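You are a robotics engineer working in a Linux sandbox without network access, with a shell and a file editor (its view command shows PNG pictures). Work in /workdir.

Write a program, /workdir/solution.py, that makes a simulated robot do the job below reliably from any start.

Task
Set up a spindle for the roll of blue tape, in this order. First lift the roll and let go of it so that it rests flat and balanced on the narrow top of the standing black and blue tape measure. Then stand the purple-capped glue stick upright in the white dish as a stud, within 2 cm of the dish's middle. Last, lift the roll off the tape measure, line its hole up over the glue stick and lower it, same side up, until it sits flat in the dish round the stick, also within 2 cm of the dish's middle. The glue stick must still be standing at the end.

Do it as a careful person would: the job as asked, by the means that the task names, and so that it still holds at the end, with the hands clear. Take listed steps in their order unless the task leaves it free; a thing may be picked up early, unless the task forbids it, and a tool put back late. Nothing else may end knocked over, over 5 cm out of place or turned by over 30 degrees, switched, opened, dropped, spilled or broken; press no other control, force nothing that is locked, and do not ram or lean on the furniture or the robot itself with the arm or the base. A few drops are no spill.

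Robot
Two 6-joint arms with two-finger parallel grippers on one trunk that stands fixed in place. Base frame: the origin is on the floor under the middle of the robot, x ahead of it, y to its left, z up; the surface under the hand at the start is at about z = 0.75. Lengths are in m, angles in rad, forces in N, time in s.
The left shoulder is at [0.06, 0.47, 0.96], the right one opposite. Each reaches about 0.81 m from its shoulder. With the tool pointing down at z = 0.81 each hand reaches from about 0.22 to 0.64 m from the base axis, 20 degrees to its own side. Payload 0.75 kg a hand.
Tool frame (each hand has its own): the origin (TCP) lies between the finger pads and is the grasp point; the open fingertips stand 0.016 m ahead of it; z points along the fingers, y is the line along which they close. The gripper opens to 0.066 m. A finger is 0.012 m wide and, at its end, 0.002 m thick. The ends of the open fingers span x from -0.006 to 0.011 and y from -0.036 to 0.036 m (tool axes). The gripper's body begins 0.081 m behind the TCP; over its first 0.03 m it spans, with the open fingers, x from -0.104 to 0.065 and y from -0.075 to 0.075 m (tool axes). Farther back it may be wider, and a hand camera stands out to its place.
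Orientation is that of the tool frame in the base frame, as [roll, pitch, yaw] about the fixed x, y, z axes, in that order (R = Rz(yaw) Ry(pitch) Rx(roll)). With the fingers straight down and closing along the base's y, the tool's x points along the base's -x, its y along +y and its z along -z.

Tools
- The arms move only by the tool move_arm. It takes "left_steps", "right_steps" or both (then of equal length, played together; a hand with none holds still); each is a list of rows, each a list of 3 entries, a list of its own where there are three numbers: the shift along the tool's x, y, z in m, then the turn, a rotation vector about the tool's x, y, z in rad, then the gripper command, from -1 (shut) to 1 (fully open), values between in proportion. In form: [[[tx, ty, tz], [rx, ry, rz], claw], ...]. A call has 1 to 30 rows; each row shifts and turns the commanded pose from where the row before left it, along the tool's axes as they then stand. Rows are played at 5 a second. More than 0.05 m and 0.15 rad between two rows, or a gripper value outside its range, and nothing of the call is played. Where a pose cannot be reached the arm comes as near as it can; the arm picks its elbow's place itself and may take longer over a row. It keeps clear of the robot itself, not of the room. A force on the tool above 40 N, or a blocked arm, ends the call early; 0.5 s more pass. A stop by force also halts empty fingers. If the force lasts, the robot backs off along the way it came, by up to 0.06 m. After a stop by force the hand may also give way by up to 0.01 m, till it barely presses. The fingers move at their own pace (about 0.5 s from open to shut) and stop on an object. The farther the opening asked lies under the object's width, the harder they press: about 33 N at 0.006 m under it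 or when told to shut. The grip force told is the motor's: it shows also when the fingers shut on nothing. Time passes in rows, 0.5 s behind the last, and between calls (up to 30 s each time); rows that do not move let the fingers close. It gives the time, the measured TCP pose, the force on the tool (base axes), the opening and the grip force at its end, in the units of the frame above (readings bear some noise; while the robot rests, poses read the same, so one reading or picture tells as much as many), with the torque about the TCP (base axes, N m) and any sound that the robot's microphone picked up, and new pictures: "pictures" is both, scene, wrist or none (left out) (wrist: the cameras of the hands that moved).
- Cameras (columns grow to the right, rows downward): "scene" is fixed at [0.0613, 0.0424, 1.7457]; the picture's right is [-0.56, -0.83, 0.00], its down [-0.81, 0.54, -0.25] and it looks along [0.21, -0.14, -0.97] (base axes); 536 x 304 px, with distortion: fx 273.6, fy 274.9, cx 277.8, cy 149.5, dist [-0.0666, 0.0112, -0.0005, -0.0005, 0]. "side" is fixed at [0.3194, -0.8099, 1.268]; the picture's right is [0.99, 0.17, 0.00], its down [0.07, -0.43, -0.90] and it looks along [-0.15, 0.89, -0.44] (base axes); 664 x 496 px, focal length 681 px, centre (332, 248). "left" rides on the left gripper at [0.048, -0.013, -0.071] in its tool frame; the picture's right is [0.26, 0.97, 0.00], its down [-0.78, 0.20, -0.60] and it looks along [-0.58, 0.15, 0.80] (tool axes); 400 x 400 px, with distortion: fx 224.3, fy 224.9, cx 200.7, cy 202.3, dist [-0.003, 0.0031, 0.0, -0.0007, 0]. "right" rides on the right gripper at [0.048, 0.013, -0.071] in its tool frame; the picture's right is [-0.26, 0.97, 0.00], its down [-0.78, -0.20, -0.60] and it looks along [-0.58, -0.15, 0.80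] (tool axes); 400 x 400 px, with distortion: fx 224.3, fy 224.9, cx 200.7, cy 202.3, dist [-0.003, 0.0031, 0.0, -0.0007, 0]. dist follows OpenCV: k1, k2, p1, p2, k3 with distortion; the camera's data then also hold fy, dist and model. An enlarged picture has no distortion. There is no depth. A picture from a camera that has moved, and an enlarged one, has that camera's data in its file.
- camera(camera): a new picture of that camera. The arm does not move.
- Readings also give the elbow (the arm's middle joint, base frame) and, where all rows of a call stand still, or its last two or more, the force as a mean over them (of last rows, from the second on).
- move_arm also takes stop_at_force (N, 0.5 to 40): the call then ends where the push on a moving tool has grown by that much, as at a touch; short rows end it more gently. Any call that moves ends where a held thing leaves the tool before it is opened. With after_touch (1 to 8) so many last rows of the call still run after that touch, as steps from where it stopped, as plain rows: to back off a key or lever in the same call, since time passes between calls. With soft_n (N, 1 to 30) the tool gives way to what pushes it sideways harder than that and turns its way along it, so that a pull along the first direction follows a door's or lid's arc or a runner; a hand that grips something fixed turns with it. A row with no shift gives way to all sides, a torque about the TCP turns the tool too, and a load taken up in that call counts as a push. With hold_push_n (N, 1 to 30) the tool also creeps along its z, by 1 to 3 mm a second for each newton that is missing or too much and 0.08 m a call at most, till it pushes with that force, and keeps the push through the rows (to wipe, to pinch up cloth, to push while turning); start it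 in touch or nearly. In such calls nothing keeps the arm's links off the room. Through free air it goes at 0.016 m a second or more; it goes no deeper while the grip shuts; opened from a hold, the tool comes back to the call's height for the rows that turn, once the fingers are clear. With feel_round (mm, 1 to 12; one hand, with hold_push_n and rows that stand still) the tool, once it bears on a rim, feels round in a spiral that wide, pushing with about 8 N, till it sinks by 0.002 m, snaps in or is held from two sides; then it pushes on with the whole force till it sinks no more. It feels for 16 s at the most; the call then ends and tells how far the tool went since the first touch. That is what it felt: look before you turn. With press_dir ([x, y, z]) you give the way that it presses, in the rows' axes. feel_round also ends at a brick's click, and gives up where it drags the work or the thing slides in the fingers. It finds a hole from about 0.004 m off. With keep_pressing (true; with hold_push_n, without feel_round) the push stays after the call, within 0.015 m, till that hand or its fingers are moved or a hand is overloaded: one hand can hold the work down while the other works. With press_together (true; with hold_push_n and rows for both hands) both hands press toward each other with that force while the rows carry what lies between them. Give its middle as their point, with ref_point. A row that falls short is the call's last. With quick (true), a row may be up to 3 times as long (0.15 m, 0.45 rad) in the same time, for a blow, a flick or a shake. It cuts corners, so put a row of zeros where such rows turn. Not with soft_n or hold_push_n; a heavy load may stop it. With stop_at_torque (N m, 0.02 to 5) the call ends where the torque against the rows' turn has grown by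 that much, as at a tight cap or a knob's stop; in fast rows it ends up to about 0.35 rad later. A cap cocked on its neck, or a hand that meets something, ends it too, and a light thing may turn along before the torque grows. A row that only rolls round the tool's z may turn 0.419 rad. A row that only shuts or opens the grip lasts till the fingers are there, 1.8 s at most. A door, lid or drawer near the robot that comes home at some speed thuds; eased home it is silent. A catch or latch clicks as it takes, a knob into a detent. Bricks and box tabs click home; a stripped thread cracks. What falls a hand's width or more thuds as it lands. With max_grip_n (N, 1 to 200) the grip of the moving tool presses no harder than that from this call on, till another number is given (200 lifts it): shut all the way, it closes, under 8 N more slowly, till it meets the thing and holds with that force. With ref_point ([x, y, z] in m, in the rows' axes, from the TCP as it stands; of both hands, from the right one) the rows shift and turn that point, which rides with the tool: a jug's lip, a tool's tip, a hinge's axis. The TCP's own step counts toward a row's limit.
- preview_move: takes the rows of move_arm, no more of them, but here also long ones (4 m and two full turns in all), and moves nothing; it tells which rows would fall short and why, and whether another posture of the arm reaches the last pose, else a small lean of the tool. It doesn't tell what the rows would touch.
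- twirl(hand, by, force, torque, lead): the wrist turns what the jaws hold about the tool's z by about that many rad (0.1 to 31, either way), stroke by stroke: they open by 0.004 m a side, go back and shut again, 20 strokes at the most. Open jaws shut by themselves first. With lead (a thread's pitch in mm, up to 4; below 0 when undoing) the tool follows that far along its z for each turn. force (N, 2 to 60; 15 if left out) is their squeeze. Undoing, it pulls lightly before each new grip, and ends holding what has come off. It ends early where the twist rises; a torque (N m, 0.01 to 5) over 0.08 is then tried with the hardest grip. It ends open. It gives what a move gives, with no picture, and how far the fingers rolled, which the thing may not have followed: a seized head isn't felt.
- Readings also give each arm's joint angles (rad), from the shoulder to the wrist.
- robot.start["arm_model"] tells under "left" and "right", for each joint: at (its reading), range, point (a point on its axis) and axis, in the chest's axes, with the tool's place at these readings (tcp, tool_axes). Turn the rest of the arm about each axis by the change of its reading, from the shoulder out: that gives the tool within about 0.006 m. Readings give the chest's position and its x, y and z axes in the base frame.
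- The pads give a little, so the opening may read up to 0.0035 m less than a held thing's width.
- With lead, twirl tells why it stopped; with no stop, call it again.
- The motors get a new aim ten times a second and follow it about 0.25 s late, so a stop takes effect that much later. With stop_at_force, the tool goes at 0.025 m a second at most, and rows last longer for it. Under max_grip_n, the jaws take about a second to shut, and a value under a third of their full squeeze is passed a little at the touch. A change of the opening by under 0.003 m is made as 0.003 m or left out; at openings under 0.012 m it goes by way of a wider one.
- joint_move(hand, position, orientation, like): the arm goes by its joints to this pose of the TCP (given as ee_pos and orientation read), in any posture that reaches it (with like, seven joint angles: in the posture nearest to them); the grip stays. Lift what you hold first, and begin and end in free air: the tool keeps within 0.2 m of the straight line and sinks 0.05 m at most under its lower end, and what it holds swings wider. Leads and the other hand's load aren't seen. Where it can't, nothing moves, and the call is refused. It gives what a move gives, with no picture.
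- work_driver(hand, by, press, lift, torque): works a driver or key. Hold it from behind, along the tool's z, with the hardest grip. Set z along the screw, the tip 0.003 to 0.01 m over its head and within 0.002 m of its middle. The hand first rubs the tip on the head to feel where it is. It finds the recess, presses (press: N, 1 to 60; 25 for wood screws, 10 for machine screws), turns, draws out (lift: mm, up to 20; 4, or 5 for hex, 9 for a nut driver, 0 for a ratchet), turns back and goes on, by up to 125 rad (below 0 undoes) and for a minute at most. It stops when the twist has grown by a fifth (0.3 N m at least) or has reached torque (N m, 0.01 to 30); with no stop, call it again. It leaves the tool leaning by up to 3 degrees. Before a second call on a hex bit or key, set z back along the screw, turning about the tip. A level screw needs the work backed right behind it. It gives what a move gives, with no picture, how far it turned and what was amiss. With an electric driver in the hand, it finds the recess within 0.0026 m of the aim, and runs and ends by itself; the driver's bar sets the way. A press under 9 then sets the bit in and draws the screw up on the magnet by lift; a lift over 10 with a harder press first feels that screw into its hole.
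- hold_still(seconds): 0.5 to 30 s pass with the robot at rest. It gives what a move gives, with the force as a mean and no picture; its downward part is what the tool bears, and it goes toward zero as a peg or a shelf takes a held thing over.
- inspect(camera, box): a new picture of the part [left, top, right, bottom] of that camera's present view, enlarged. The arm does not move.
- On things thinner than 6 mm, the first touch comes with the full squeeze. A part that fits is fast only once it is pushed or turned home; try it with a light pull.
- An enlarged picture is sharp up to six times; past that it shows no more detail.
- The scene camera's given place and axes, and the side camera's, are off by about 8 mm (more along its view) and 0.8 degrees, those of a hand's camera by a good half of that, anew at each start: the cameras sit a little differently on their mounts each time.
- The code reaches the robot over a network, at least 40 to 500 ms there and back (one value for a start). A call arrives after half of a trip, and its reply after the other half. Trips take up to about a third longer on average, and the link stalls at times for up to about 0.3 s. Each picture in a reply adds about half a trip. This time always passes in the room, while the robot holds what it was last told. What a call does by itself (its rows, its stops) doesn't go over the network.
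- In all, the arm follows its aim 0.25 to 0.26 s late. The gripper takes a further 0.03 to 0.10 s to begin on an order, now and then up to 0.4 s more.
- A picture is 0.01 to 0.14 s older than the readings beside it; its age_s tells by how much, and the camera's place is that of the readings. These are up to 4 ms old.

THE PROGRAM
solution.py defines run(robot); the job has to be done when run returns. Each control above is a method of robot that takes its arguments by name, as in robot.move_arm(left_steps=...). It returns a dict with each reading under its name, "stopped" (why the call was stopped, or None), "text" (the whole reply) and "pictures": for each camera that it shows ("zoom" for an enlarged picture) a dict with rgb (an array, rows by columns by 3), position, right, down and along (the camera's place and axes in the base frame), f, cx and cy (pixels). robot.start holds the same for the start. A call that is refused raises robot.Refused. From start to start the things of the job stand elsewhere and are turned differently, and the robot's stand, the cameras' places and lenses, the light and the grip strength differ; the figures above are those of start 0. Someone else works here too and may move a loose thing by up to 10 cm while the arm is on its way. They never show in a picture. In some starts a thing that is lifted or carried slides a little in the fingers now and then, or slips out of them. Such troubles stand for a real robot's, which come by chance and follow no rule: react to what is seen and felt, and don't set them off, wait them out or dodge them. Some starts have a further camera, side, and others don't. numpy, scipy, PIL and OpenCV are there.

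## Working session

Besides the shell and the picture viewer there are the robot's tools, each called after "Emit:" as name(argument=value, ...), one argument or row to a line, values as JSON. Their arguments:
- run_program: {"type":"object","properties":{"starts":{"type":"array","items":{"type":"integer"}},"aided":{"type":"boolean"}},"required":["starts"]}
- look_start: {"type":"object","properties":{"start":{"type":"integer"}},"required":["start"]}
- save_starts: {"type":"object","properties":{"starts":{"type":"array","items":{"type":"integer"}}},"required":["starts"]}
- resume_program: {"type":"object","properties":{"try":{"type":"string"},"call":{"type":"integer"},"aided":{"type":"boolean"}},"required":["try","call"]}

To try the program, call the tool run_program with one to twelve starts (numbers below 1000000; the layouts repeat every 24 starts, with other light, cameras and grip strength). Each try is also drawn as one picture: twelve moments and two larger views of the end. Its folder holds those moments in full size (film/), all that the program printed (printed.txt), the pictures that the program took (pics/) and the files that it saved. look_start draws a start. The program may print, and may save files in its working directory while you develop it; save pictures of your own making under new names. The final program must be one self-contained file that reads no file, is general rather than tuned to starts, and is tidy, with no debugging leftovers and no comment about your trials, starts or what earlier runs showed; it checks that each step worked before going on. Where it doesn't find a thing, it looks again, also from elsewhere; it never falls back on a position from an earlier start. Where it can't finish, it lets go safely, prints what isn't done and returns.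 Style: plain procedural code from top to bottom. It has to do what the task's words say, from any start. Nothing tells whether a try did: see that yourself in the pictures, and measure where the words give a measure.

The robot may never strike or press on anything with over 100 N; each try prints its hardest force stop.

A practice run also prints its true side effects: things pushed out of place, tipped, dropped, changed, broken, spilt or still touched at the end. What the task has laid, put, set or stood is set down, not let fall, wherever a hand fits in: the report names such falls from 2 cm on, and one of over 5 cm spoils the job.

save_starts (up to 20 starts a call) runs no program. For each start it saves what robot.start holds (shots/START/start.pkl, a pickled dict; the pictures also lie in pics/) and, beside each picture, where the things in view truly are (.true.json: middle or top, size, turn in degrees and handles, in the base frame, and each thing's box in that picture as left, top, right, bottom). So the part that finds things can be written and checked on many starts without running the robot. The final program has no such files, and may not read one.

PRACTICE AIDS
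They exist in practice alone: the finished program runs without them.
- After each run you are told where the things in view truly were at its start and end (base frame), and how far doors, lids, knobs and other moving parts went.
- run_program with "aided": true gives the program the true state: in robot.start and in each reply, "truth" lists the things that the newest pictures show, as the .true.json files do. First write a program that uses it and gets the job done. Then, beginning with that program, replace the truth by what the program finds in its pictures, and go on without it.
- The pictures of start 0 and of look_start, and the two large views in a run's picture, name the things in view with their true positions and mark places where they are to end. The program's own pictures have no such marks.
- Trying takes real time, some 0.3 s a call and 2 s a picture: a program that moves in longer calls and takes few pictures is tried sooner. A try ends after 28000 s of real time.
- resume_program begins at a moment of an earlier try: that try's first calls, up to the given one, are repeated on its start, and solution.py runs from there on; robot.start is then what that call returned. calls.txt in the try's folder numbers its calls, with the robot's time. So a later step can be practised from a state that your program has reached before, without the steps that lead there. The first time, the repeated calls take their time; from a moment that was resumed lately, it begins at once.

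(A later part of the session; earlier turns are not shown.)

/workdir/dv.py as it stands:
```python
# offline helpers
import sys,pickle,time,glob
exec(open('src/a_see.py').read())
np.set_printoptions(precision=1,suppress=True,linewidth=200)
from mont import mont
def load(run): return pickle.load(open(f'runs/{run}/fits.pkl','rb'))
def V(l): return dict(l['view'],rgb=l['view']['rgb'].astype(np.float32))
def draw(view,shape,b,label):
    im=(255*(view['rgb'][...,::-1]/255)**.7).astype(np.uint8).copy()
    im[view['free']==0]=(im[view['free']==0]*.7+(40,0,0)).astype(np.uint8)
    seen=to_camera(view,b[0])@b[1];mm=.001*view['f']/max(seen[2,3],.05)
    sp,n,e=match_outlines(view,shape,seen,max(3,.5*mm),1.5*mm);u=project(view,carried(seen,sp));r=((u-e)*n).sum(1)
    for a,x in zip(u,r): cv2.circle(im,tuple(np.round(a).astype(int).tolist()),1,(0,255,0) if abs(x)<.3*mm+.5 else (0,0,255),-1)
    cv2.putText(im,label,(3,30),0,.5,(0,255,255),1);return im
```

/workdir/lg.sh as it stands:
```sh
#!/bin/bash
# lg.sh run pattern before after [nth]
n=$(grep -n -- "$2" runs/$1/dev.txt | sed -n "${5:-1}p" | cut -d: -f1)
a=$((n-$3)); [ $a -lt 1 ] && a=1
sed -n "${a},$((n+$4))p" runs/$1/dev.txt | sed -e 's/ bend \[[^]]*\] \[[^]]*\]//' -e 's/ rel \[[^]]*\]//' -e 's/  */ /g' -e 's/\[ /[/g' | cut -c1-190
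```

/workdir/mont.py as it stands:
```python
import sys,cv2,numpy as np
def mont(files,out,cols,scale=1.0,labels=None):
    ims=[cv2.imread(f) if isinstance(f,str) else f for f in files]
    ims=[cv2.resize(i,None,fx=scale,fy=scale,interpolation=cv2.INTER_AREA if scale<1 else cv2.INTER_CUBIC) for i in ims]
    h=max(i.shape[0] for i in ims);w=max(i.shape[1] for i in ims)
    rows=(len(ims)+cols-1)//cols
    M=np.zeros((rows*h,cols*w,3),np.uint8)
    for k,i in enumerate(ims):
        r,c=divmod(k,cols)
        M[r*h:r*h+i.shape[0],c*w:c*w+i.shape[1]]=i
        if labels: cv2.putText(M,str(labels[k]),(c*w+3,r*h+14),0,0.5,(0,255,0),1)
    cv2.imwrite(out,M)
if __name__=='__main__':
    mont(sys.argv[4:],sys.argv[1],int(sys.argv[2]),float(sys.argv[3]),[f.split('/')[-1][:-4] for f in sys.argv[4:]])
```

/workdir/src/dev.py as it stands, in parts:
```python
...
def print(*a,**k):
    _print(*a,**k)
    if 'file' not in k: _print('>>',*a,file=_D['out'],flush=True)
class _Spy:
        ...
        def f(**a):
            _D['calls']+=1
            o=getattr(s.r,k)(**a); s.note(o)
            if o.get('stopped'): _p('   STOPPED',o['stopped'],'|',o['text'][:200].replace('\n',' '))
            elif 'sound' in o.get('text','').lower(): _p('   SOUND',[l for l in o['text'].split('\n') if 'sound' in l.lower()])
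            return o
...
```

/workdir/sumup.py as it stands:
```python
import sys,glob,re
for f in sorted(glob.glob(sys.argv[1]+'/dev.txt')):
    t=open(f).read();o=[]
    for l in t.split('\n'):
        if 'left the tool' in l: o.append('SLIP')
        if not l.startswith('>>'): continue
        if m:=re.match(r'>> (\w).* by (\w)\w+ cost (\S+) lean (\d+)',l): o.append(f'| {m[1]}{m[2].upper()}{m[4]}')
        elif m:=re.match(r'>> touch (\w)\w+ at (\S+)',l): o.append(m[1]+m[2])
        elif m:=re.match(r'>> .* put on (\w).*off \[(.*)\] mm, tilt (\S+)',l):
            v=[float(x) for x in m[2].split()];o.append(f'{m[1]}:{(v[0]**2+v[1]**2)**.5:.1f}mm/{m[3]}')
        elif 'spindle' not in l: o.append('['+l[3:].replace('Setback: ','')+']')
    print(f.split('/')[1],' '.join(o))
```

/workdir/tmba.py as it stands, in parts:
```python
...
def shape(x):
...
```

Emit:
run_program(
  starts=[59,49,61,68,69,70,71,72,73,74],
  aided=true,
)

```text
start 59: the program ran to its end; ended at 412 s after 417 calls; force stops 0; side effects: none; picture: runs/027_start59/film.png
truly, at the start (base frame, m): insulating tape middle [0.334, 0.011, 0.759], turned -31.0 degrees; tape measure middle [0.371, 0.112, 0.783], turned -166.0 degrees; glue stick middle [0.453, -0.335, 0.798], turned 66.0 degrees; trinket dish middle [0.359, -0.229, 0.762], turned 121.0 degrees; scale hook middle [0.581, -0.033, 0.757], turned to -0.1 degrees (shut -100.0, open 100.0); spool of fishing line middle [0.415, -0.595, 0.76], turned -90.0 degrees; battery lid middle [0.65, -0.034, 0.778], turned to -0.0 degrees (shut 0.0, open 120.0); scale power button middle [0.699, -0.017, 0.78], slid to -0.0 (shut 0.0, open 0.002); scale zero button middle [0.698, -0.035, 0.78], slid to -0.0 (shut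 0.0, open 0.002); scale unit button middle [0.698, -0.052, 0.78], slid to -0.0 (shut 0.0, open 0.002); shad lure middle [0.684, 0.181, 0.757], turned -99.0 degrees; fish scale middle [0.705, -0.035, 0.764], turned -91.0 degrees
truly, at the end (base frame, m): insulating tape middle [0.358, -0.228, 0.767], turned -77.0 degrees; tape measure middle [0.371, 0.113, 0.783], turned -166.0 degrees; glue stick middle [0.359, -0.228, 0.806], turned 88.0 degrees; trinket dish middle [0.359, -0.229, 0.762], turned 121.0 degrees; spool of fishing line middle [0.415, -0.595, 0.76], turned -90.0 degrees
truly, parts that move: scale hook turns from -100 (shut) to 100 (open) degrees: -0.1 at the start, -0.1 to -0.1 on the way, -0.1 at the end; battery lid turns from 0 (shut) to 120 (open) degrees: -0 at the start, -0 to -0 on the way, -0 at the end; scale power button slides from 0 (shut) to 2 (open) mm: -0 at the start, -0 to -0 on the way, -0 at the end; scale zero button slides from 0 (shut) to 2 (open) mm: -0 at the start, -0 to -0 on the way, -0 at the end; scale unit button slides from 0 (shut) to 2 (open) mm: -0 at the start, -0 to -0 on the way, -0 at the end; link pack lid turns from 0 (shut) to 170 (open) degrees: -0 at the start, -0 to -0 on the way, -0 at the end; scale ring turns from -100 (shut) to 100 (open) degrees: 15.1 at the start, 15.1 to 15.1 on the way, 15.1 at the end; load stem slides from -1 (shut) to 6 (open) mm: -0 at the start, -0 to -0 on the way, -0 at the end
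The spindle is set up.
calls 417 fits 138 cpu 15

start 49: the program ran to its end; ended at 638 s after 560 calls; force stops 0; side effects: none; picture: runs/027_start49/film.png
truly, at the start (base frame, m): insulating tape middle [0.325, -0.122, 0.759], turned -164.0 degrees; tape measure middle [0.42, 0.124, 0.783], turned 1.0 degrees; glue stick middle [0.402, -0.278, 0.798], turned -79.0 degrees; trinket dish middle [0.461, -0.161, 0.762], turned -146.0 degrees; spool of fishing line middle [0.365, -0.478, 0.76], turned -90.0 degrees; scale hook middle [0.531, -0.033, 0.757], turned to -0.1 degrees (shut -100.0, open 100.0); battery lid catch middle [0.586, -0.049, 0.778], turned to -0.0 degrees (shut 0.0, open 30.0); battery lid middle [0.6, -0.034, 0.778], turned to -0.0 degrees (shut 0.0, open 120.0); scale unit button middle [0.648, -0.052, 0.78], slid to -0.0 (shut 0.0, open 0.002)
truly, at the end (base frame, m): insulating tape middle [0.46, -0.161, 0.767], turned -98.0 degrees; tape measure middle [0.42, 0.124, 0.783], turned 1.0 degrees; glue stick middle [0.46, -0.161, 0.806], turned -65.0 degrees; trinket dish middle [0.461, -0.161, 0.762], turned -146.0 degrees; spool of fishing line middle [0.365, -0.478, 0.76], turned -90.0 degrees; charging cord middle [0.61, 0.515, 0.755]
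truly, parts that move: scale hook turns from -100 (shut) to 100 (open) degrees: -0.1 at the start, -0.1 to -0.1 on the way, -0.1 at the end; battery lid catch turns from 0 (shut) to 30 (open) degrees: -0 at the start, -0 to -0 on the way, -0 at the end; battery lid turns from 0 (shut) to 120 (open) degrees: -0 at the start, -0 to -0 on the way, -0 at the end; scale unit button slides from 0 (shut) to 2 (open) mm: -0 at the start, -0 to -0 on the way, -0 at the end; scale zero button slides from 0 (shut) to 2 (open) mm: -0 at the start, -0 to -0 on the way, -0 at the end; scale power button slides from 0 (shut) to 2 (open) mm: -0 at the start, -0 to -0 on the way, -0 at the end; scale ring turns from -100 (shut) to 100 (open) degrees: 15.1 at the start, 15.1 to 15.1 on the way, 15.1 at the end; load stem slides from -1 (shut) to 6 (open) mm: -0 at the start, -0 to -0 on the way, -0 at the end
Setback: the roll is not where it was.
The spindle is set up.
calls 560 fits 186 cpu 24

start 61: the program ran to its end; ended at 366 s after 421 calls; force stops 0; side effects: none; picture: runs/027_start61/film.png
truly, at the start (base frame, m): insulating tape middle [0.488, 0.028, 0.759], turned -3.0 degrees; tape measure middle [0.376, 0.243, 0.783], turned -137.0 degrees; glue stick middle [0.341, -0.33, 0.798], turned 9.0 degrees; trinket dish middle [0.502, -0.162, 0.762], turned -119.0 degrees; spool of fishing line middle [0.415, -0.492, 0.76], turned -90.0 degrees; scale hook middle [0.581, -0.033, 0.757], turned to -0.1 degrees (shut -100.0, open 100.0); scale ring middle [0.607, -0.034, 0.764], turned to 15.1 degrees (shut -100.0, open 100.0); load stem middle [0.618, -0.034, 0.764], slid to -0.0 (shut -0.001, open 0.006); battery lid middle [0.65, -0.035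, 0.778], turned to -0.0 degrees (shut 0.0, open 120.0); treble hook middle [0.658, 0.146, 0.757], turned 175.0 degrees; scale power button middle [0.698, -0.018, 0.78], slid to -0.0 (shut 0.0, open 0.002); scale zero button middle [0.698, -0.035, 0.78], slid to -0.0 (shut 0.0, open 0.002); scale unit button middle [0.698, -0.053, 0.78], slid to -0.0 (shut 0.0, open 0.002); fish scale middle [0.705, -0.035, 0.764], turned -91.0 degrees; shad lure middle [0.684, 0.181, 0.757], turned -99.0 degrees
truly, at the end (base frame, m): insulating tape middle [0.503, -0.163, 0.767], turned -41.0 degrees; tape measure middle [0.376, 0.243, 0.783], turned -138.0 degrees; glue stick middle [0.502, -0.163, 0.806], turned 7.0 degrees; trinket dish middle [0.502, -0.162, 0.762], turned -119.0 degrees; spool of fishing line middle [0.415, -0.492, 0.76], turned -90.0 degrees
truly, parts that move: scale hook turns from -100 (shut) to 100 (open) degrees: -0.1 at the start, -0.1 to -0.1 on the way, -0.1 at the end; scale ring turns from -100 (shut) to 100 (open) degrees: 15.1 at the start, 15.1 to 15.1 on the way, 15.1 at the end; load stem slides from -1 (shut) to 6 (open) mm: -0 at the start, -0 to -0 on the way, -0 at the end; battery lid turns from 0 (shut) to 120 (open) degrees: -0 at the start, -0 to -0 on the way, -0 at the end; scale power button slides from 0 (shut) to 2 (open) mm: -0 at the start, -0 to -0 on the way, -0 at the end; scale zero button slides from 0 (shut) to 2 (open) mm: -0 at the start, -0 to -0 on the way, -0 at the end; scale unit button slides from 0 (shut) to 2 (open) mm: -0 at the start, -0 to -0 on the way, -0 at the end; battery lid catch turns from 0 (shut) to 30 (open) degrees: -0 at the start, -0 to -0 on the way, -0 at the end
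The spindle is set up.
calls 421 fits 140 cpu 16

start 68: the program ran to its end; ended at 339 s after 337 calls; force stops 0; side effects: none; picture: runs/027_start68/film.png
truly, at the start (base frame, m): insulating tape middle [0.337, 0.263, 0.759], turned 156.0 degrees; tape measure middle [0.441, 0.218, 0.783], turned 166.0 degrees; glue stick middle [0.307, -0.167, 0.798], turned -116.0 degrees; trinket dish middle [0.328, 0.094, 0.762], turned -62.0 degrees; scale hook middle [0.531, 0.017, 0.757], turned to -0.1 degrees (shut -100.0, open 100.0); load stem middle [0.568, 0.016, 0.764], slid to -0.0 (shut -0.001, open 0.006); battery lid middle [0.6, 0.015, 0.778], turned to -0.0 degrees (shut 0.0, open 120.0); scale unit button middle [0.648, -0.003, 0.78], slid to -0.0 (shut 0.0, open 0.002); scale zero button middle [0.648, 0.015, 0.78], slid to -0.0 (shut 0.0, open 0.002); scale power button middle [0.649, 0.032, 0.78], slid to -0.0 (shut 0.0, open 0.002); shad lure middle [0.634, 0.231, 0.757], turned -99.0 degrees; fish scale middle [0.655, 0.015, 0.764], turned -91.0 degrees; spool of fishing line middle [0.394, -0.36, 0.76], turned -90.0 degrees; small link pack middle [0.667, 0.165, 0.754], turned -77.0 degrees; lamp shade middle [0.764, 0.499, 0.999], turned to -0.0 degrees (shut -35.0, open 50.0); link pack lid middle [0.703, 0.171, 0.76], turned to -0.0 degrees (shut 0.0, open 170.0)
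truly, at the end (base frame, m): insulating tape middle [0.333, 0.095, 0.767], turned 144.0 degrees; tape measure middle [0.441, 0.218, 0.783], turned 166.0 degrees; glue stick middle [0.332, 0.095, 0.806], turned -117.0 degrees; trinket dish middle [0.329, 0.094, 0.762], turned -63.0 degrees; spool of fishing line middle [0.394, -0.36, 0.76], turned -90.0 degrees; laptop charger middle [0.275, 0.84, 0.8], turned -90.0 degrees; charging cord middle [0.61, 0.565, 0.755]
truly, parts that move: scale hook turns from -100 (shut) to 100 (open) degrees: -0.1 at the start, -0.1 to -0.1 on the way, -0.1 at the end; load stem slides from -1 (shut) to 6 (open) mm: -0 at the start, -0 to -0 on the way, -0 at the end; battery lid turns from 0 (shut) to 120 (open) degrees: -0 at the start, -0 to -0 on the way, -0 at the end; scale unit button slides from 0 (shut) to 2 (open) mm: -0 at the start, -0 to -0 on the way, -0 at the end; scale zero button slides from 0 (shut) to 2 (open) mm: -0 at the start, -0 to -0 on the way, -0 at the end; scale power button slides from 0 (shut) to 2 (open) mm: -0 at the start, -0 to -0 on the way, -0 at the end; lamp shade turns from -35 (shut) to 50 (open) degrees: -0 at the start, -0 to -0 on the way, -0 at the end; link pack lid turns from 0 (shut) to 170 (open) degrees: -0 at the start, -0 to -0 on the way, -0 at the end
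The spindle is set up.
calls 337 fits 152 cpu 18

start 69: the program ran to its end; ended at 465 s after 514 calls; force stops 0; side effects: none; picture: runs/027_start69/film.png
truly, at the start (base frame, m): insulating tape middle [0.492, -0.021, 0.759], turned 18.0 degrees; tape measure middle [0.36, 0.113, 0.783], turned 176.0 degrees; glue stick middle [0.483, -0.317, 0.798], turned 92.0 degrees; trinket dish middle [0.371, -0.149, 0.762], turned -175.0 degrees; spool of fishing line middle [0.415, -0.47, 0.76], turned -90.0 degrees; scale hook middle [0.581, -0.033, 0.757], turned to -0.1 degrees (shut -100.0, open 100.0); scale ring middle [0.607, -0.034, 0.764], turned to 15.1 degrees (shut -100.0, open 100.0); load stem middle [0.618, -0.034, 0.764], slid to -0.0 (shut -0.001, open 0.006); mouse pad middle [0.759, -0.194, 0.751], turned -90.0 degrees
truly, at the end (base frame, m): insulating tape middle [0.368, -0.148, 0.767], turned 22.0 degrees; tape measure middle [0.36, 0.114, 0.783], turned 176.0 degrees; glue stick middle [0.37, -0.148, 0.806], turned 118.0 degrees; trinket dish middle [0.371, -0.149, 0.762], turned -175.0 degrees; spool of fishing line middle [0.415, -0.47, 0.76], turned -90.0 degrees; laptop charger middle [0.325, 0.79, 0.8], turned -90.0 degrees
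truly, parts that move: scale hook turns from -100 (shut) to 100 (open) degrees: -0.1 at the start, -0.1 to -0.1 on the way, -0.1 at the end; scale ring turns from -100 (shut) to 100 (open) degrees: 15.1 at the start, 15.1 to 15.1 on the way, 15.1 at the end; load stem slides from -1 (shut) to 6 (open) mm: -0 at the start, -0 to -0 on the way, -0 at the end; battery lid turns from 0 (shut) to 120 (open) degrees: -0 at the start, -0 to -0 on the way, -0 at the end; scale power button slides from 0 (shut) to 2 (open) mm: -0 at the start, -0 to -0 on the way, -0 at the end; scale zero button slides from 0 (shut) to 2 (open) mm: -0 at the start, -0 to -0 on the way, -0 at the end; scale unit button slides from 0 (shut) to 2 (open) mm: -0 at the start, -0 to -0 on the way, -0 at the end; link pack lid turns from 0 (shut) to 170 (open) degrees: -0 at the start, -0 to -0 on the way, -0 at the end
The spindle is set up.
calls 514 fits 179 cpu 21

start 70: the program ran to its end; ended at 309 s after 302 calls; force stops 0; side effects: none; picture: runs/027_start70/film.png
truly, at the start (base frame, m): insulating tape middle [0.308, -0.036, 0.759], turned 88.0 degrees; tape measure middle [0.297, 0.061, 0.783], turned 6.0 degrees; glue stick middle [0.391, -0.448, 0.798], turned 24.0 degrees; trinket dish middle [0.284, -0.357, 0.762], turned -111.0 degrees; scale hook middle [0.481, -0.033, 0.757], turned to -0.1 degrees (shut -100.0, open 100.0); battery lid catch middle [0.536, -0.049, 0.778], turned to -0.0 degrees (shut 0.0, open 30.0); battery lid middle [0.55, -0.034, 0.778], turned to -0.0 degrees (shut 0.0, open 120.0); spool of fishing line middle [0.315, -0.561, 0.76], turned -90.0 degrees; scale power button middle [0.599, -0.017, 0.78], slid to -0.0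 (shut 0.0, open 0.002); scale zero button middle [0.598, -0.035, 0.78], slid to -0.0 (shut 0.0, open 0.002); scale unit button middle [0.598, -0.052, 0.78], slid to -0.0 (shut 0.0, open 0.002); fish scale middle [0.605, -0.035, 0.764], turned -91.0 degrees; treble hook middle [0.558, 0.146, 0.757], turned 175.0 degrees; treble hook middle [0.55, 0.196, 0.757], turned 170.0 degrees; shad lure middle [0.584, 0.181, 0.757], turned -99.0 degrees; small link pack middle [0.617, 0.116, 0.754], turned -77.0 degrees
truly, at the end (base frame, m): insulating tape middle [0.281, -0.354, 0.767], turned 56.0 degrees; tape measure middle [0.297, 0.061, 0.783], turned 6.0 degrees; glue stick middle [0.284, -0.356, 0.806], turned 50.0 degrees; trinket dish middle [0.284, -0.357, 0.762], turned -111.0 degrees; spool of fishing line middle [0.315, -0.561, 0.76], turned -90.0 degrees; charging cord middle [0.56, 0.515, 0.755]; lamp shade middle [0.714, 0.449, 0.999], turned to -0.0 degrees (shut -35.0, open 50.0); lamp cord middle [0.621, 0.646, 0.784]; large firm cushion middle [0.646, 0.694, 0.8], turned -90.0 degrees; earbud middle [0.635, 0.487, 0.756], turned 125.0 degrees
truly, parts that move: scale hook turns from -100 (shut) to 100 (open) degrees: -0.1 at the start, -0.1 to -0.1 on the way, -0.1 at the end; battery lid catch turns from 0 (shut) to 30 (open) degrees: -0 at the start, -0 to -0 on the way, -0 at the end; battery lid turns from 0 (shut) to 120 (open) degrees: -0 at the start, -0 to -0 on the way, -0 at the end; scale power button slides from 0 (shut) to 2 (open) mm: -0 at the start, -0 to -0 on the way, -0 at the end; scale zero button slides from 0 (shut) to 2 (open) mm: -0 at the start, -0 to -0 on the way, -0 at the end; scale unit button slides from 0 (shut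) to 2 (open) mm: -0 at the start, -0 to -0 on the way, -0 at the end; lamp shade turns from -35 (shut) to 50 (open) degrees: -0 at the start, -0 to -0 on the way, -0 at the end; scale ring turns from -100 (shut) to 100 (open) degrees: 15.1 at the start, 15.1 to 15.1 on the way, 15.1 at the end
The spindle is set up.
calls 302 fits 115 cpu 13

start 71: the program ran to its end; ended at 325 s after 329 calls; force stops 0; side effects: none; picture: runs/027_start71/film.png
truly, at the start (base frame, m): insulating tape middle [0.342, 0.193, 0.759], turned -148.0 degrees; tape measure middle [0.246, 0.283, 0.783], turned 4.0 degrees; glue stick middle [0.304, -0.28, 0.798], turned 171.0 degrees; trinket dish middle [0.31, -0.072, 0.762], turned -116.0 degrees; scale hook middle [0.531, -0.033, 0.757], turned to -0.1 degrees (shut -100.0, open 100.0); scale ring middle [0.557, -0.034, 0.764], turned to 15.1 degrees (shut -100.0, open 100.0); battery lid middle [0.6, -0.034, 0.778], turned to -0.0 degrees (shut 0.0, open 120.0); spool of fishing line middle [0.365, -0.379, 0.76], turned -90.0 degrees; scale unit button middle [0.648, -0.052, 0.78], slid to -0.0 (shut 0.0, open 0.002); scale zero button middle [0.648, -0.035, 0.78], slid to -0.0 (shut 0.0, open 0.002); scale power button middle [0.649, -0.017, 0.78], slid to -0.0 (shut 0.0, open 0.002); fish scale middle [0.655, -0.035, 0.764], turned -91.0 degrees; shad lure middle [0.634, 0.181, 0.757], turned -99.0 degrees; mouse pad middle [0.709, -0.194, 0.751], turned -90.0 degrees; computer mouse middle [0.728, -0.173, 0.771], turned -80.0 degrees
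truly, at the end (base frame, m): insulating tape middle [0.307, -0.07, 0.767], turned -166.0 degrees; tape measure middle [0.246, 0.283, 0.783], turned 4.0 degrees; glue stick middle [0.309, -0.071, 0.806], turned -173.0 degrees; trinket dish middle [0.31, -0.072, 0.762], turned -116.0 degrees; spool of fishing line middle [0.365, -0.379, 0.76], turned -90.0 degrees; laptop charger middle [0.275, 0.79, 0.8], turned -90.0 degrees; charging cord middle [0.61, 0.515, 0.755]
truly, parts that move: scale hook turns from -100 (shut) to 100 (open) degrees: -0.1 at the start, -0.1 to -0.1 on the way, -0.1 at the end; scale ring turns from -100 (shut) to 100 (open) degrees: 15.1 at the start, 15.1 to 15.1 on the way, 15.1 at the end; battery lid turns from 0 (shut) to 120 (open) degrees: -0 at the start, -0 to -0 on the way, -0 at the end; scale unit button slides from 0 (shut) to 2 (open) mm: -0 at the start, -0 to -0 on the way, -0 at the end; scale zero button slides from 0 (shut) to 2 (open) mm: -0 at the start, -0 to -0 on the way, -0 at the end; scale power button slides from 0 (shut) to 2 (open) mm: -0 at the start, -0 to -0 on the way, -0 at the end; link pack lid turns from 0 (shut) to 170 (open) degrees: -0 at the start, -0 to -0 on the way, -0 at the end; battery lid catch turns from 0 (shut) to 30 (open) degrees: -0 at the start, -0 to -0 on the way, -0 at the end
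Setback: the roll is not where it was.
The spindle is set up.
calls 329 fits 123 cpu 14

start 72: the program ran to its end; ended at 430 s after 410 calls; force stops 0; side effects: none; picture: runs/027_start72/film.png
truly, at the start (base frame, m): insulating tape middle [0.335, 0.004, 0.759], turned -45.0 degrees; tape measure middle [0.316, 0.229, 0.783], turned -155.0 degrees; glue stick middle [0.28, -0.277, 0.798], turned 60.0 degrees; trinket dish middle [0.346, -0.149, 0.762], turned -112.0 degrees; spool of fishing line middle [0.365, -0.361, 0.76], turned -90.0 degrees; scale hook middle [0.531, -0.083, 0.757], turned to -0.1 degrees (shut -100.0, open 100.0); battery lid middle [0.6, -0.084, 0.778], turned to -0.0 degrees (shut 0.0, open 120.0); scale unit button middle [0.648, -0.102, 0.78], slid to -0.0 (shut 0.0, open 0.002); mouse pad middle [0.709, -0.244, 0.751], turned -90.0 degrees; scale zero button middle [0.648, -0.085, 0.78], slid to -0.0 (shut 0.0, open 0.002); computer mouse middle [0.728, -0.223, 0.771], turned -80.0 degrees; scale power button middle [0.649, -0.067, 0.78], slid to -0.0 (shut 0.0, open 0.002)
truly, at the end (base frame, m): insulating tape middle [0.345, -0.148, 0.767], turned -68.0 degrees; tape measure middle [0.316, 0.23, 0.783], turned -155.0 degrees; glue stick middle [0.347, -0.147, 0.806], turned 72.0 degrees; trinket dish middle [0.346, -0.149, 0.762], turned -112.0 degrees; spool of fishing line middle [0.365, -0.361, 0.76], turned -90.0 degrees; laptop charger middle [0.275, 0.74, 0.8], turned -90.0 degrees; charging cord middle [0.61, 0.465, 0.755]; large firm cushion middle [0.696, 0.644, 0.8], turned -90.0 degrees
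truly, parts that move: scale hook turns from -100 (shut) to 100 (open) degrees: -0.1 at the start, -0.1 to -0.1 on the way, -0.1 at the end; battery lid turns from 0 (shut) to 120 (open) degrees: -0 at the start, -0 to -0 on the way, -0 at the end; scale unit button slides from 0 (shut) to 2 (open) mm: -0 at the start, -0 to -0 on the way, -0 at the end; scale zero button slides from 0 (shut) to 2 (open) mm: -0 at the start, -0 to -0 on the way, -0 at the end; scale power button slides from 0 (shut) to 2 (open) mm: -0 at the start, -0 to -0 on the way, -0 at the end; link pack lid turns from 0 (shut) to 170 (open) degrees: -0 at the start, -0 to -0 on the way, -0 at the end; scale ring turns from -100 (shut) to 100 (open) degrees: 15.1 at the start, 15.1 to 15.1 on the way, 15.1 at the end; load stem slides from -1 (shut) to 6 (open) mm: -0 at the start, -0 to -0 on the way, -0 at the end
The spindle is set up.
calls 410 fits 134 cpu 15

start 73: the program ran to its end; ended at 705 s after 555 calls; force stops 0; side effects: none; picture: runs/027_start73/film.png
truly, at the start (base frame, m): insulating tape middle [0.325, -0.122, 0.759], turned -164.0 degrees; tape measure middle [0.42, 0.124, 0.783], turned 1.0 degrees; glue stick middle [0.402, -0.278, 0.798], turned -79.0 degrees; trinket dish middle [0.461, -0.161, 0.762], turned -146.0 degrees; scale hook middle [0.531, -0.033, 0.757], turned to -0.1 degrees (shut -100.0, open 100.0); battery lid catch middle [0.586, -0.049, 0.778], turned to -0.0 degrees (shut 0.0, open 30.0); battery lid middle [0.6, -0.035, 0.778], turned to -0.0 degrees (shut 0.0, open 120.0); spool of fishing line middle [0.365, -0.478, 0.76], turned -90.0 degrees; scale power button middle [0.648, -0.018, 0.78], slid to -0.0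 (shut 0.0, open 0.002); scale zero button middle [0.648, -0.035, 0.78], slid to -0.0 (shut 0.0, open 0.002); scale unit button middle [0.648, -0.053, 0.78], slid to -0.0 (shut 0.0, open 0.002); shad lure middle [0.634, 0.181, 0.757], turned -99.0 degrees; fish scale middle [0.655, -0.035, 0.764], turned -91.0 degrees; small link pack middle [0.667, 0.115, 0.754], turned -77.0 degrees; link pack lid middle [0.703, 0.121, 0.76], turned to -0.0 degrees (shut 0.0, open 170.0)
truly, at the end (base frame, m): insulating tape middle [0.462, -0.161, 0.767], turned 140.0 degrees; tape measure middle [0.42, 0.124, 0.783], turned 1.0 degrees; glue stick middle [0.461, -0.16, 0.806], turned -66.0 degrees; trinket dish middle [0.461, -0.161, 0.762], turned -146.0 degrees; spool of fishing line middle [0.365, -0.478, 0.76], turned -90.0 degrees; laptop charger middle [0.275, 0.79, 0.8], turned -90.0 degrees; charging cord middle [0.61, 0.515, 0.755]; lamp plug middle [0.275, 0.885, 0.786], turned -90.0 degrees
truly, parts that move: scale hook turns from -100 (shut) to 100 (open) degrees: -0.1 at the start, -0.1 to -0.1 on the way, -0.1 at the end; battery lid catch turns from 0 (shut) to 30 (open) degrees: -0 at the start, -0 to -0 on the way, -0 at the end; battery lid turns from 0 (shut) to 120 (open) degrees: -0 at the start, -0 to -0 on the way, -0 at the end; scale power button slides from 0 (shut) to 2 (open) mm: -0 at the start, -0 to -0 on the way, -0 at the end; scale zero button slides from 0 (shut) to 2 (open) mm: -0 at the start, -0 to -0 on the way, -0 at the end; scale unit button slides from 0 (shut) to 2 (open) mm: -0 at the start, -0 to -0 on the way, -0 at the end; link pack lid turns from 0 (shut) to 170 (open) degrees: -0 at the start, -0 to -0 on the way, -0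 at the end; scale ring turns from -100 (shut) to 100 (open) degrees: 15.1 at the start, 15.1 to 15.1 on the way, 15.1 at the end
Setback: the roll is not where it was.
The spindle is set up.
calls 555 fits 181 cpu 21

start 74: the program ran to its end; ended at 591 s after 607 calls; force stops 0; side effects: none; picture: runs/027_start74/film.png
truly, at the start (base frame, m): insulating tape middle [0.427, 0.001, 0.759], turned 150.0 degrees; tape measure middle [0.41, 0.286, 0.783], turned 142.0 degrees; glue stick middle [0.321, -0.338, 0.798], turned -123.0 degrees; trinket dish middle [0.321, -0.175, 0.762], turned 123.0 degrees; scale hook middle [0.531, 0.017, 0.757], turned to -0.1 degrees (shut -100.0, open 100.0); spool of fishing line middle [0.365, -0.466, 0.76], turned -90.0 degrees; load stem middle [0.568, 0.016, 0.764], slid to -0.0 (shut -0.001, open 0.006); battery lid middle [0.6, 0.015, 0.778], turned to -0.0 degrees (shut 0.0, open 120.0); treble hook middle [0.608, 0.196, 0.757], turned 175.0 degrees; scale power button middle [0.649, 0.032, 0.78], slid to -0.0 (shut 0.0, open 0.002); scale zero button middle [0.648, 0.015, 0.78], slid to -0.0 (shut 0.0, open 0.002); scale unit button middle [0.648, -0.003, 0.78], slid to -0.0 (shut 0.0, open 0.002); fish scale middle [0.655, 0.015, 0.764], turned -91.0 degrees; shad lure middle [0.634, 0.231, 0.757], turned -99.0 degrees; small link pack middle [0.667, 0.165, 0.754], turned -77.0 degrees; mouse pad middle [0.709, -0.145, 0.751], turned -91.0 degrees
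truly, at the end (base frame, m): insulating tape middle [0.325, -0.174, 0.767], turned 123.0 degrees; tape measure middle [0.411, 0.287, 0.783], turned 142.0 degrees; glue stick middle [0.323, -0.174, 0.806], turned -103.0 degrees; trinket dish middle [0.321, -0.175, 0.762], turned 123.0 degrees; spool of fishing line middle [0.365, -0.466, 0.76], turned -90.0 degrees
truly, parts that move: scale hook turns from -100 (shut) to 100 (open) degrees: -0.1 at the start, -0.1 to -0.1 on the way, -0.1 at the end; load stem slides from -1 (shut) to 6 (open) mm: -0 at the start, -0 to -0 on the way, -0 at the end; battery lid turns from 0 (shut) to 120 (open) degrees: -0 at the start, -0 to -0 on the way, -0 at the end; scale power button slides from 0 (shut) to 2 (open) mm: -0 at the start, -0 to -0 on the way, -0 at the end; scale zero button slides from 0 (shut) to 2 (open) mm: -0 at the start, -0 to -0 on the way, -0 at the end; scale unit button slides from 0 (shut) to 2 (open) mm: -0 at the start, -0 to -0 on the way, -0 at the end; scale ring turns from -100 (shut) to 100 (open) degrees: 15.1 at the start, 15.1 to 15.1 on the way, 15.1 at the end; battery lid catch turns from 0 (shut) to 30 (open) degrees: -0 at the start, -0 to -0 on the way, -0 at the end
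Setback: the roll is not where it was.
The spindle is set up.
calls 607 fits 495 cpu 60
```

```bash
cd /workdir; python3 sumup.py 'runs/027*'; cp src/b_act.py src/b_act.v3; cp src/a_see.py src/a_see.v3; for r in 49 69 73 74; do echo == $r; grep -n ">> .* by\|>> Set" runs/027_start$r/dev.txt; done; grep "fit" runs/027_start74/dev.txt | awk '{print $3,$4,$5}' | sed 's/q=.*//' | uniq -c | awk '$1>5'
```

```text
027_start49 | rL25 [the roll is not where it was.] | rR0 T-2.1 N:2.5mm/1.1 | rL20 F0.9 t:1.7mm/1.4 | gR0 F0.7 d:0.8mm/0.8 | rL5 T1.1 N:2.2mm/0.8 | rR0 F6.3 g:0.3mm/0.3
027_start59 | rL5 F1.1 t:2.0mm/2.7 | gR0 F0.3 d:1.1mm/0.6 | rL5 T1.4 N:0.7mm/1.6 | rR0 F7.5 g:2.1mm/0.3
027_start61 | rL25 F0.4 t:2.2mm/1.3 | gR5 F1.2 d:0.6mm/0.3 | rL5 T-0.4 N:0.6mm/0.4 | rR5 F4.0 g:0.7mm/0.1
027_start68 | rL0 F1.3 t:1.1mm/1.2 | gR25 F1.6 d:2.9mm/0.9 | rL0 F-0.1 g:0.8mm/0.2
027_start69 | rR25 T0.7 N:0.8mm/0.1 | rL5 F0.9 t:0.9mm/0.8 | gR0 F1.6 d:2.7mm/2.3 | rL5 T-0.2 N:1.7mm/0.6 | rR10 F5.6 g:2.1mm/0.8
027_start70 | rR20 F0.6 t:1.0mm/0.7 | gR0 F0.7 d:1.7mm/0.6 | rR15 F6.9 g:3.3mm/0.6
027_start71 | rL0 [the roll is not where it was.] | rL0 F1.6 t:2.1mm/2.2 | gR0 F1.1 d:1.7mm/1.3 | rL15 F0.9 g:2.5mm/0.4
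027_start72 | rL10 F0.5 t:1.4mm/0.1 | gR0 F0.8 d:0.6mm/1.5 | rL5 T-1.9 N:0.7mm/0.4 | rR0 F7.1 g:2.2mm/0.3
027_start73 | rL25 [the roll is not where it was.] | rR0 T-2.1 N:8.9mm/2.9 | rL5 F0.1 t:2.1mm/0.5 | gR0 F1.2 d:1.0mm/1.9 | rL5 T1.6 N:1.2mm/0.4 | rR0 F4.9 g:2.0mm/0.2
027_start74 | rL20 F0.9 t:1.1mm/0.7 | gR0 F1.7 d:0.6mm/0.3 | rL5 T-1.3 N:0.9mm/0.3 | rR0 [the roll is not where it was.] | rR0 F5.2 g:1.7mm/0.2
== 49
18:>> roll by left cost 1.82 lean 25
27:>> Setback: the roll is not where it was.
67:>> roll by right cost 0.00 lean 0
164:>> roll by left cost 1.40 lean 20
274:>> glue stick by right cost 0.00 lean 0
377:>> roll by left cost 0.17 lean 5
493:>> roll by right cost 0.00 lean 0
== 69
21:>> roll by right cost 1.64 lean 25
124:>> roll by left cost 0.25 lean 5
232:>> glue stick by right cost 0.00 lean 0
343:>> roll by left cost 0.31 lean 5
452:>> roll by right cost 0.51 lean 10
== 73
19:>> roll by left cost 2.94 lean 25
28:>> Setback: the roll is not where it was.
62:>> roll by right cost 1.05 lean 0
162:>> roll by left cost 0.52 lean 5
263:>> glue stick by right cost 0.00 lean 0
365:>> roll by left cost 0.17 lean 5
468:>> roll by right cost 0.00 lean 0
== 74
110:>> roll by left cost 0.84 lean 20
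213:>> glue stick by right cost 0.00 lean 0
317:>> roll by left cost 0.17 lean 5
517:>> roll by right cost 0.00 lean 0
528:>> Setback: the roll is not where it was.
650:>> roll by right cost 0.00 lean 0
      9 search tape measure
      9 search dish 
      9 search tape measure
      9 search dish 
      9 search glue stick
      9 search tape measure
      9 search tape measure
      9 search dish 
     17 search roll 
      6 check_grasp roll 
      9 search tape measure
      9 search dish 
      9 search tape measure
      9 search dish 
     12 search glue stick
      9 search tape measure
      9 search tape measure
      9 search dish 
      9 search tape measure
      9 search dish 
      9 search tape measure
      9 search dish 
     12 search glue stick
      9 search tape measure
      9 search tape measure
      9 search dish 
      9 search tape measure
      9 search dish 
      9 search tape measure
      9 search dish 
     10 search glue stick
      9 search tape measure
      9 search tape measure
      9 search dish 
```

```bash
cd /workdir && for r in 49 73 71 74; do ./lg.sh 027_start$r "roll is not where" 7 0 | cut -c1-150; done; grep fit runs/027_start74/dev.txt | sed -n 3,62p | sed -E 's/ tilt.*T\[/ T[/' | awk 'NR%3==1' | cut -c1-120
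```

```text
 fit12 c19 search roll q=0.97 pose [324.3 -120.8 759.5] tilt 0.1 d [0.8 -0.4 -6.7] T[19] [325. -122. 759.] tilt 0 yaw -164.0
c20 t32 sink l at [323.5 -122.8 872.6] err [5.1 -2.3 4.2] rot [0.1 -0.4 -0.3] gap 66.1 F [4.8 -1. 6.4]
c21 t33 sink l at [322.9 -117.4 851.9] err [-0.1 -0.7 -0.7] rot [-0. -0. -0.3] gap 66.1 F [5.6 -0.1 6.2]
c22 t34 sink l at [323.5 -118.2 832. ] err [0.9 -0.4 0.1] rot [-0.1 -0. 0. ] gap 66.1 F [4.6 -0.7 6.1]
 fit13 c23 follow roll q=0.96 pose [332.5 -114.8 759.5] tilt 0.1 d [-2.6 2.6 -1.8] T[23] [325. -122. 759.] tilt 0 yaw -164.0
c24 t36 sink l at [327.1 -113.6 807. ] err [-3.3 1.1 -5. ] rot [-0. 0.9 0.4] gap 66.1 F [-25.1 -2.2 2.4]
 fit14 c25 follow roll q=0.12 pose [333.1 -115.5 759.5] tilt 0.1 d [-0.1 0.2 -0.1] T[25] [347. -181. 759.] tilt 0 yaw -154.0
>> Setback: the roll is not where it was.
 fit13 c20 search roll q=0.96 pose [323.6 -123.2 759.5] tilt 0.1 d [-1.2 -1. -5.6] T[20] [325. -122. 759.] tilt 0 yaw -164.0
c21 t36 sink l at [320.3 -120.3 859.1] err [-0.5 -2.6 -9.9] rot [0.4 0.8 -0.1] gap 66.0 F [18.5 -0.2 0.8]
c22 t37 sink l at [322.4 -120.5 847.5] err [0.6 -0.8 8.4] rot [-0.4 -0.7 -0.1] gap 66.0 F [10.4 0.2 3. ]
c23 t38 sink l at [323. -119.1 833.2] err [-0.5 0.4 2.9] rot [-0.1 -0.2 -0.2] gap 66.0 F [-15.1 -0. 3.6]
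 fit14 c24 follow roll q=0.95 pose [331.5 -116.8 759.5] tilt 0.1 d [-1.8 3.1 -2. ] T[24] [325. -122. 759.] tilt 0 yaw -164.0
c25 t41 sink l at [326.2 -117.9 811.3] err [-1.1 -0.1 -1.9] rot [0. 0.1 0.3] gap 66.0 F [-23. -1.4 3.5]
 fit15 c26 follow roll q=0.11 pose [331.1 -116.4 759.5] tilt 0.1 d [-0.1 -0.6 -0.1] T[26] [387. -94. 759.] tilt 0 yaw -165.0
>> Setback: the roll is not where it was.
c20 t28 travel l at [353.5 196. 897.5] err [-6.4 3.3 3. ] rot [0.7 0.2 0.2] gap 66.0 F [-12.3 -0.7 0.3]
 fit13 c22 search roll q=0.95 pose [340.7 183.2 759.5] tilt 0.0 d [0.6 0.4 -2.8] T[22] [342. 193. 759.] tilt 0 yaw -148.0
c23 t30 sink l at [345. 178.3 881.2] err [5.6 -0.4 3.7] rot [0.2 -0.6 -0.1] gap 66.0 F [2.1 1.6 6.1]
c24 t31 sink l at [340.3 181.3 861.2] err [0.2 -1.7 0. ] rot [0.2 -0.3 -0.5] gap 66.0 F [2.2 0.4 5.4]
c25 t32 sink l at [341.8 181.6 840.2] err [1. -0.4 -1. ] rot [-0.2 0.4 -0.3] gap 66.0 F [3. -1. 5.4]
c26 t33 sink l at [341.3 182.9 827.8] err [-0.3 0.1 0. ] rot [-0.1 -0.3 0. ] gap 66.0 F [2.5 -0.1 5.9]
 fit14 c27 follow roll q=0.20 pose [339.7 184.1 759.5] tilt 0.0 d [0.7 -0.7 -0.5] T[27] [330. 247. 759.] tilt 0 yaw -147.0
>> Setback: the roll is not where it was.
c396 t386 sink r at [266.4 -10.1 875.4] err [3.9 0.6 3.9] rot [0. -0.1 0.4] gap 66.0 F [4.2 -0.4 4.8]
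c397 t387 sink r at [265.8 -12.6 854.7] err [1.4 0.1 -0.7] rot [-0.3 -0.1 0. ] gap 66.0 F [4.3 -0.3 5.3]
c398 t388 sink r at [264.1 -14.4 835.5] err [-1. 0.9 0.8] rot [0. 0.2 0. ] gap 66.0 F [4. -1.5 5.3]
c399 t390 sink r at [264.4 -13.4 822.5] err [0.1 1. -0.6] rot [0.1 0.2 0.1] gap 66.0 F [3.8 0.5 5.5]
 fit279 c400 follow roll q=0.99 pose [266.6 -13.7 759.5] tilt 0.0 d [0.2 0.5 0. ] T[400] [264. -20. 759.] tilt 0 yaw 133.0
c401 t391 sink r at [265.2 -14.1 801.9] err [-0. -0.7 -0.6] rot [0.1 0.1 -0.2] gap 66.0 F [4.1 0.2 6.4]
 fit280 c402 follow roll q=0.13 pose [266.6 -13.5 759.5] tilt 0.0 d [-0. 0.1 -0. ] T[402] [351. -52. 759.] tilt 0 yaw 137.0
>> Setback: the roll is not where it was.
  fit2 c12 calibrate other q=0.93 pose [ 2.8  2.6 -3.6] tilt 0.1 rel [ 2.8  2.6 -3.6] d [ 2.8  2.6 -3.6] bend [-0. -0.  
  fit5 c16 search dish q=0.94 pose [ 311.5 -175.8  760.6] T[16] [ 321. -175.  762.] tilt 0 yaw 123.0
  fit8 c17 search glue stick q=0.91 pose [ 308.  -339.2  798.5] T[17] [ 321. -338.  798.] tilt 0 yaw -123.0
  fit11 c19 search tape measure q=0.38 pose [ 632.8 -141.2  784.7] T[19] [410. 286. 783.] tilt 1 yaw 142.0
  fit14 c20 search tape measure q=0.32 pose [ 632.  -140.4  784.7] T[20] [410. 286. 783.] tilt 1 yaw 142.0
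  fit17 c21 search tape measure q=0.38 pose [ 632.9 -117.6  784.7] T[21] [410. 286. 783.] tilt 1 yaw 142.0
  fit20 c23 search dish q=0.61 pose [ 314.5 -171.   760.7] T[23] [ 321. -175.  762.] tilt 0 yaw 123.0
  fit23 c24 search dish q=0.10 pose [444.2 332.9 760.7] T[24] [ 321. -175.  762.] tilt 0 yaw 123.0
  fit26 c25 search dish q=0.29 pose [669.3  99.7 760.7] T[25] [ 321. -175.  762.] tilt 0 yaw 123.0
  fit29 c26 search glue stick q=0.90 pose [ 313.6 -339.6  798.5] T[26] [ 321. -338.  798.] tilt 0 yaw -123.0
  fit32 c27 search roll q=0.93 pose [418.9  -3.4 759.5] T[27] [427.   1. 759.] tilt 0 yaw 150.0
  fit35 c28 search tape measure q=0.22 pose [145.  -39.8 784.7] T[28] [410. 286. 783.] tilt 1 yaw 142.0
  fit38 c29 search tape measure q=0.21 pose [145.  -58.9 784.7] T[29] [410. 286. 783.] tilt 1 yaw 142.0
  fit41 c30 search tape measure q=0.22 pose [ 148.5 -106.6  784.7] T[30] [410. 286. 783.] tilt 1 yaw 142.0
  fit44 c33 search dish q=0.28 pose [644.1 208.2 760.7] T[33] [ 321. -175.  762.] tilt 0 yaw 123.0
  fit47 c34 search dish q=0.23 pose [672.9  20.9 760.7] T[34] [ 321. -175.  762.] tilt 0 yaw 123.0
  fit50 c35 search dish q=0.32 pose [449.5  -1.2 760.7] T[35] [ 321. -175.  762.] tilt 0 yaw 123.0
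  fit53 c36 search glue stick q=0.32 pose [620.4 -31.8 798.5] T[36] [ 321. -338.  798.] tilt 0 yaw -123.0
  fit56 c37 search glue stick q=0.21 pose [662.6 -37.6 798.5] T[37] [ 321. -338.  798.] tilt 0 yaw -123.0
  fit59 c38 search glue stick q=0.31 pose [669.2   2.6 798.5] T[38] [ 321. -338.  798.] tilt 0 yaw -123.0
```

```bash
cd /workdir && python3 - <<'E'
exec(open('dv.py').read())
import json,os
fs=sorted(glob.glob('runs/027_start74/pics/*zoom.png'))
c=[f for f in fs[:30] if cv2.imread(f).shape[1]>450]
print(c[:12])
big=[f for f in c if json.load(open(f[:-4]+'.json')).get('f',json.load(open(f[:-4]+'.json')).get('fx',0))<700]
print(big, json.load(open(c[0][:-4]+'.json')))
mont(big[:2] or c[:2],'v/a.png',2,1.2)
E
```

```text
['runs/027_start74/pics/018_zoom.png', 'runs/027_start74/pics/019_zoom.png', 'runs/027_start74/pics/020_zoom.png', 'runs/027_start74/pics/022_zoom.png', 'runs/027_start74/pics/023_zoom.png', 'runs/027_start74/pics/024_zoom.png', 'runs/027_start74/pics/025_zoom.png', 'runs/027_start74/pics/026_zoom.png', 'runs/027_start74/pics/027_zoom.png', 'runs/027_start74/pics/028_zoom.png', 'runs/027_start74/pics/029_zoom.png', 'runs/027_start74/pics/030_zoom.png']
['runs/027_start74/pics/018_zoom.png', 'runs/027_start74/pics/026_zoom.png'] {'position': [0.0966, -0.1475, 1.7108], 'right': [0.6067, -0.7949, 0.0], 'down': [-0.7671, -0.5855, -0.2623], 'along': [0.2085, 0.1591, -0.965], 'f': 256.6, 'cx': 278.0, 'cy': 150.2, 'age_s': 0.11}
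```

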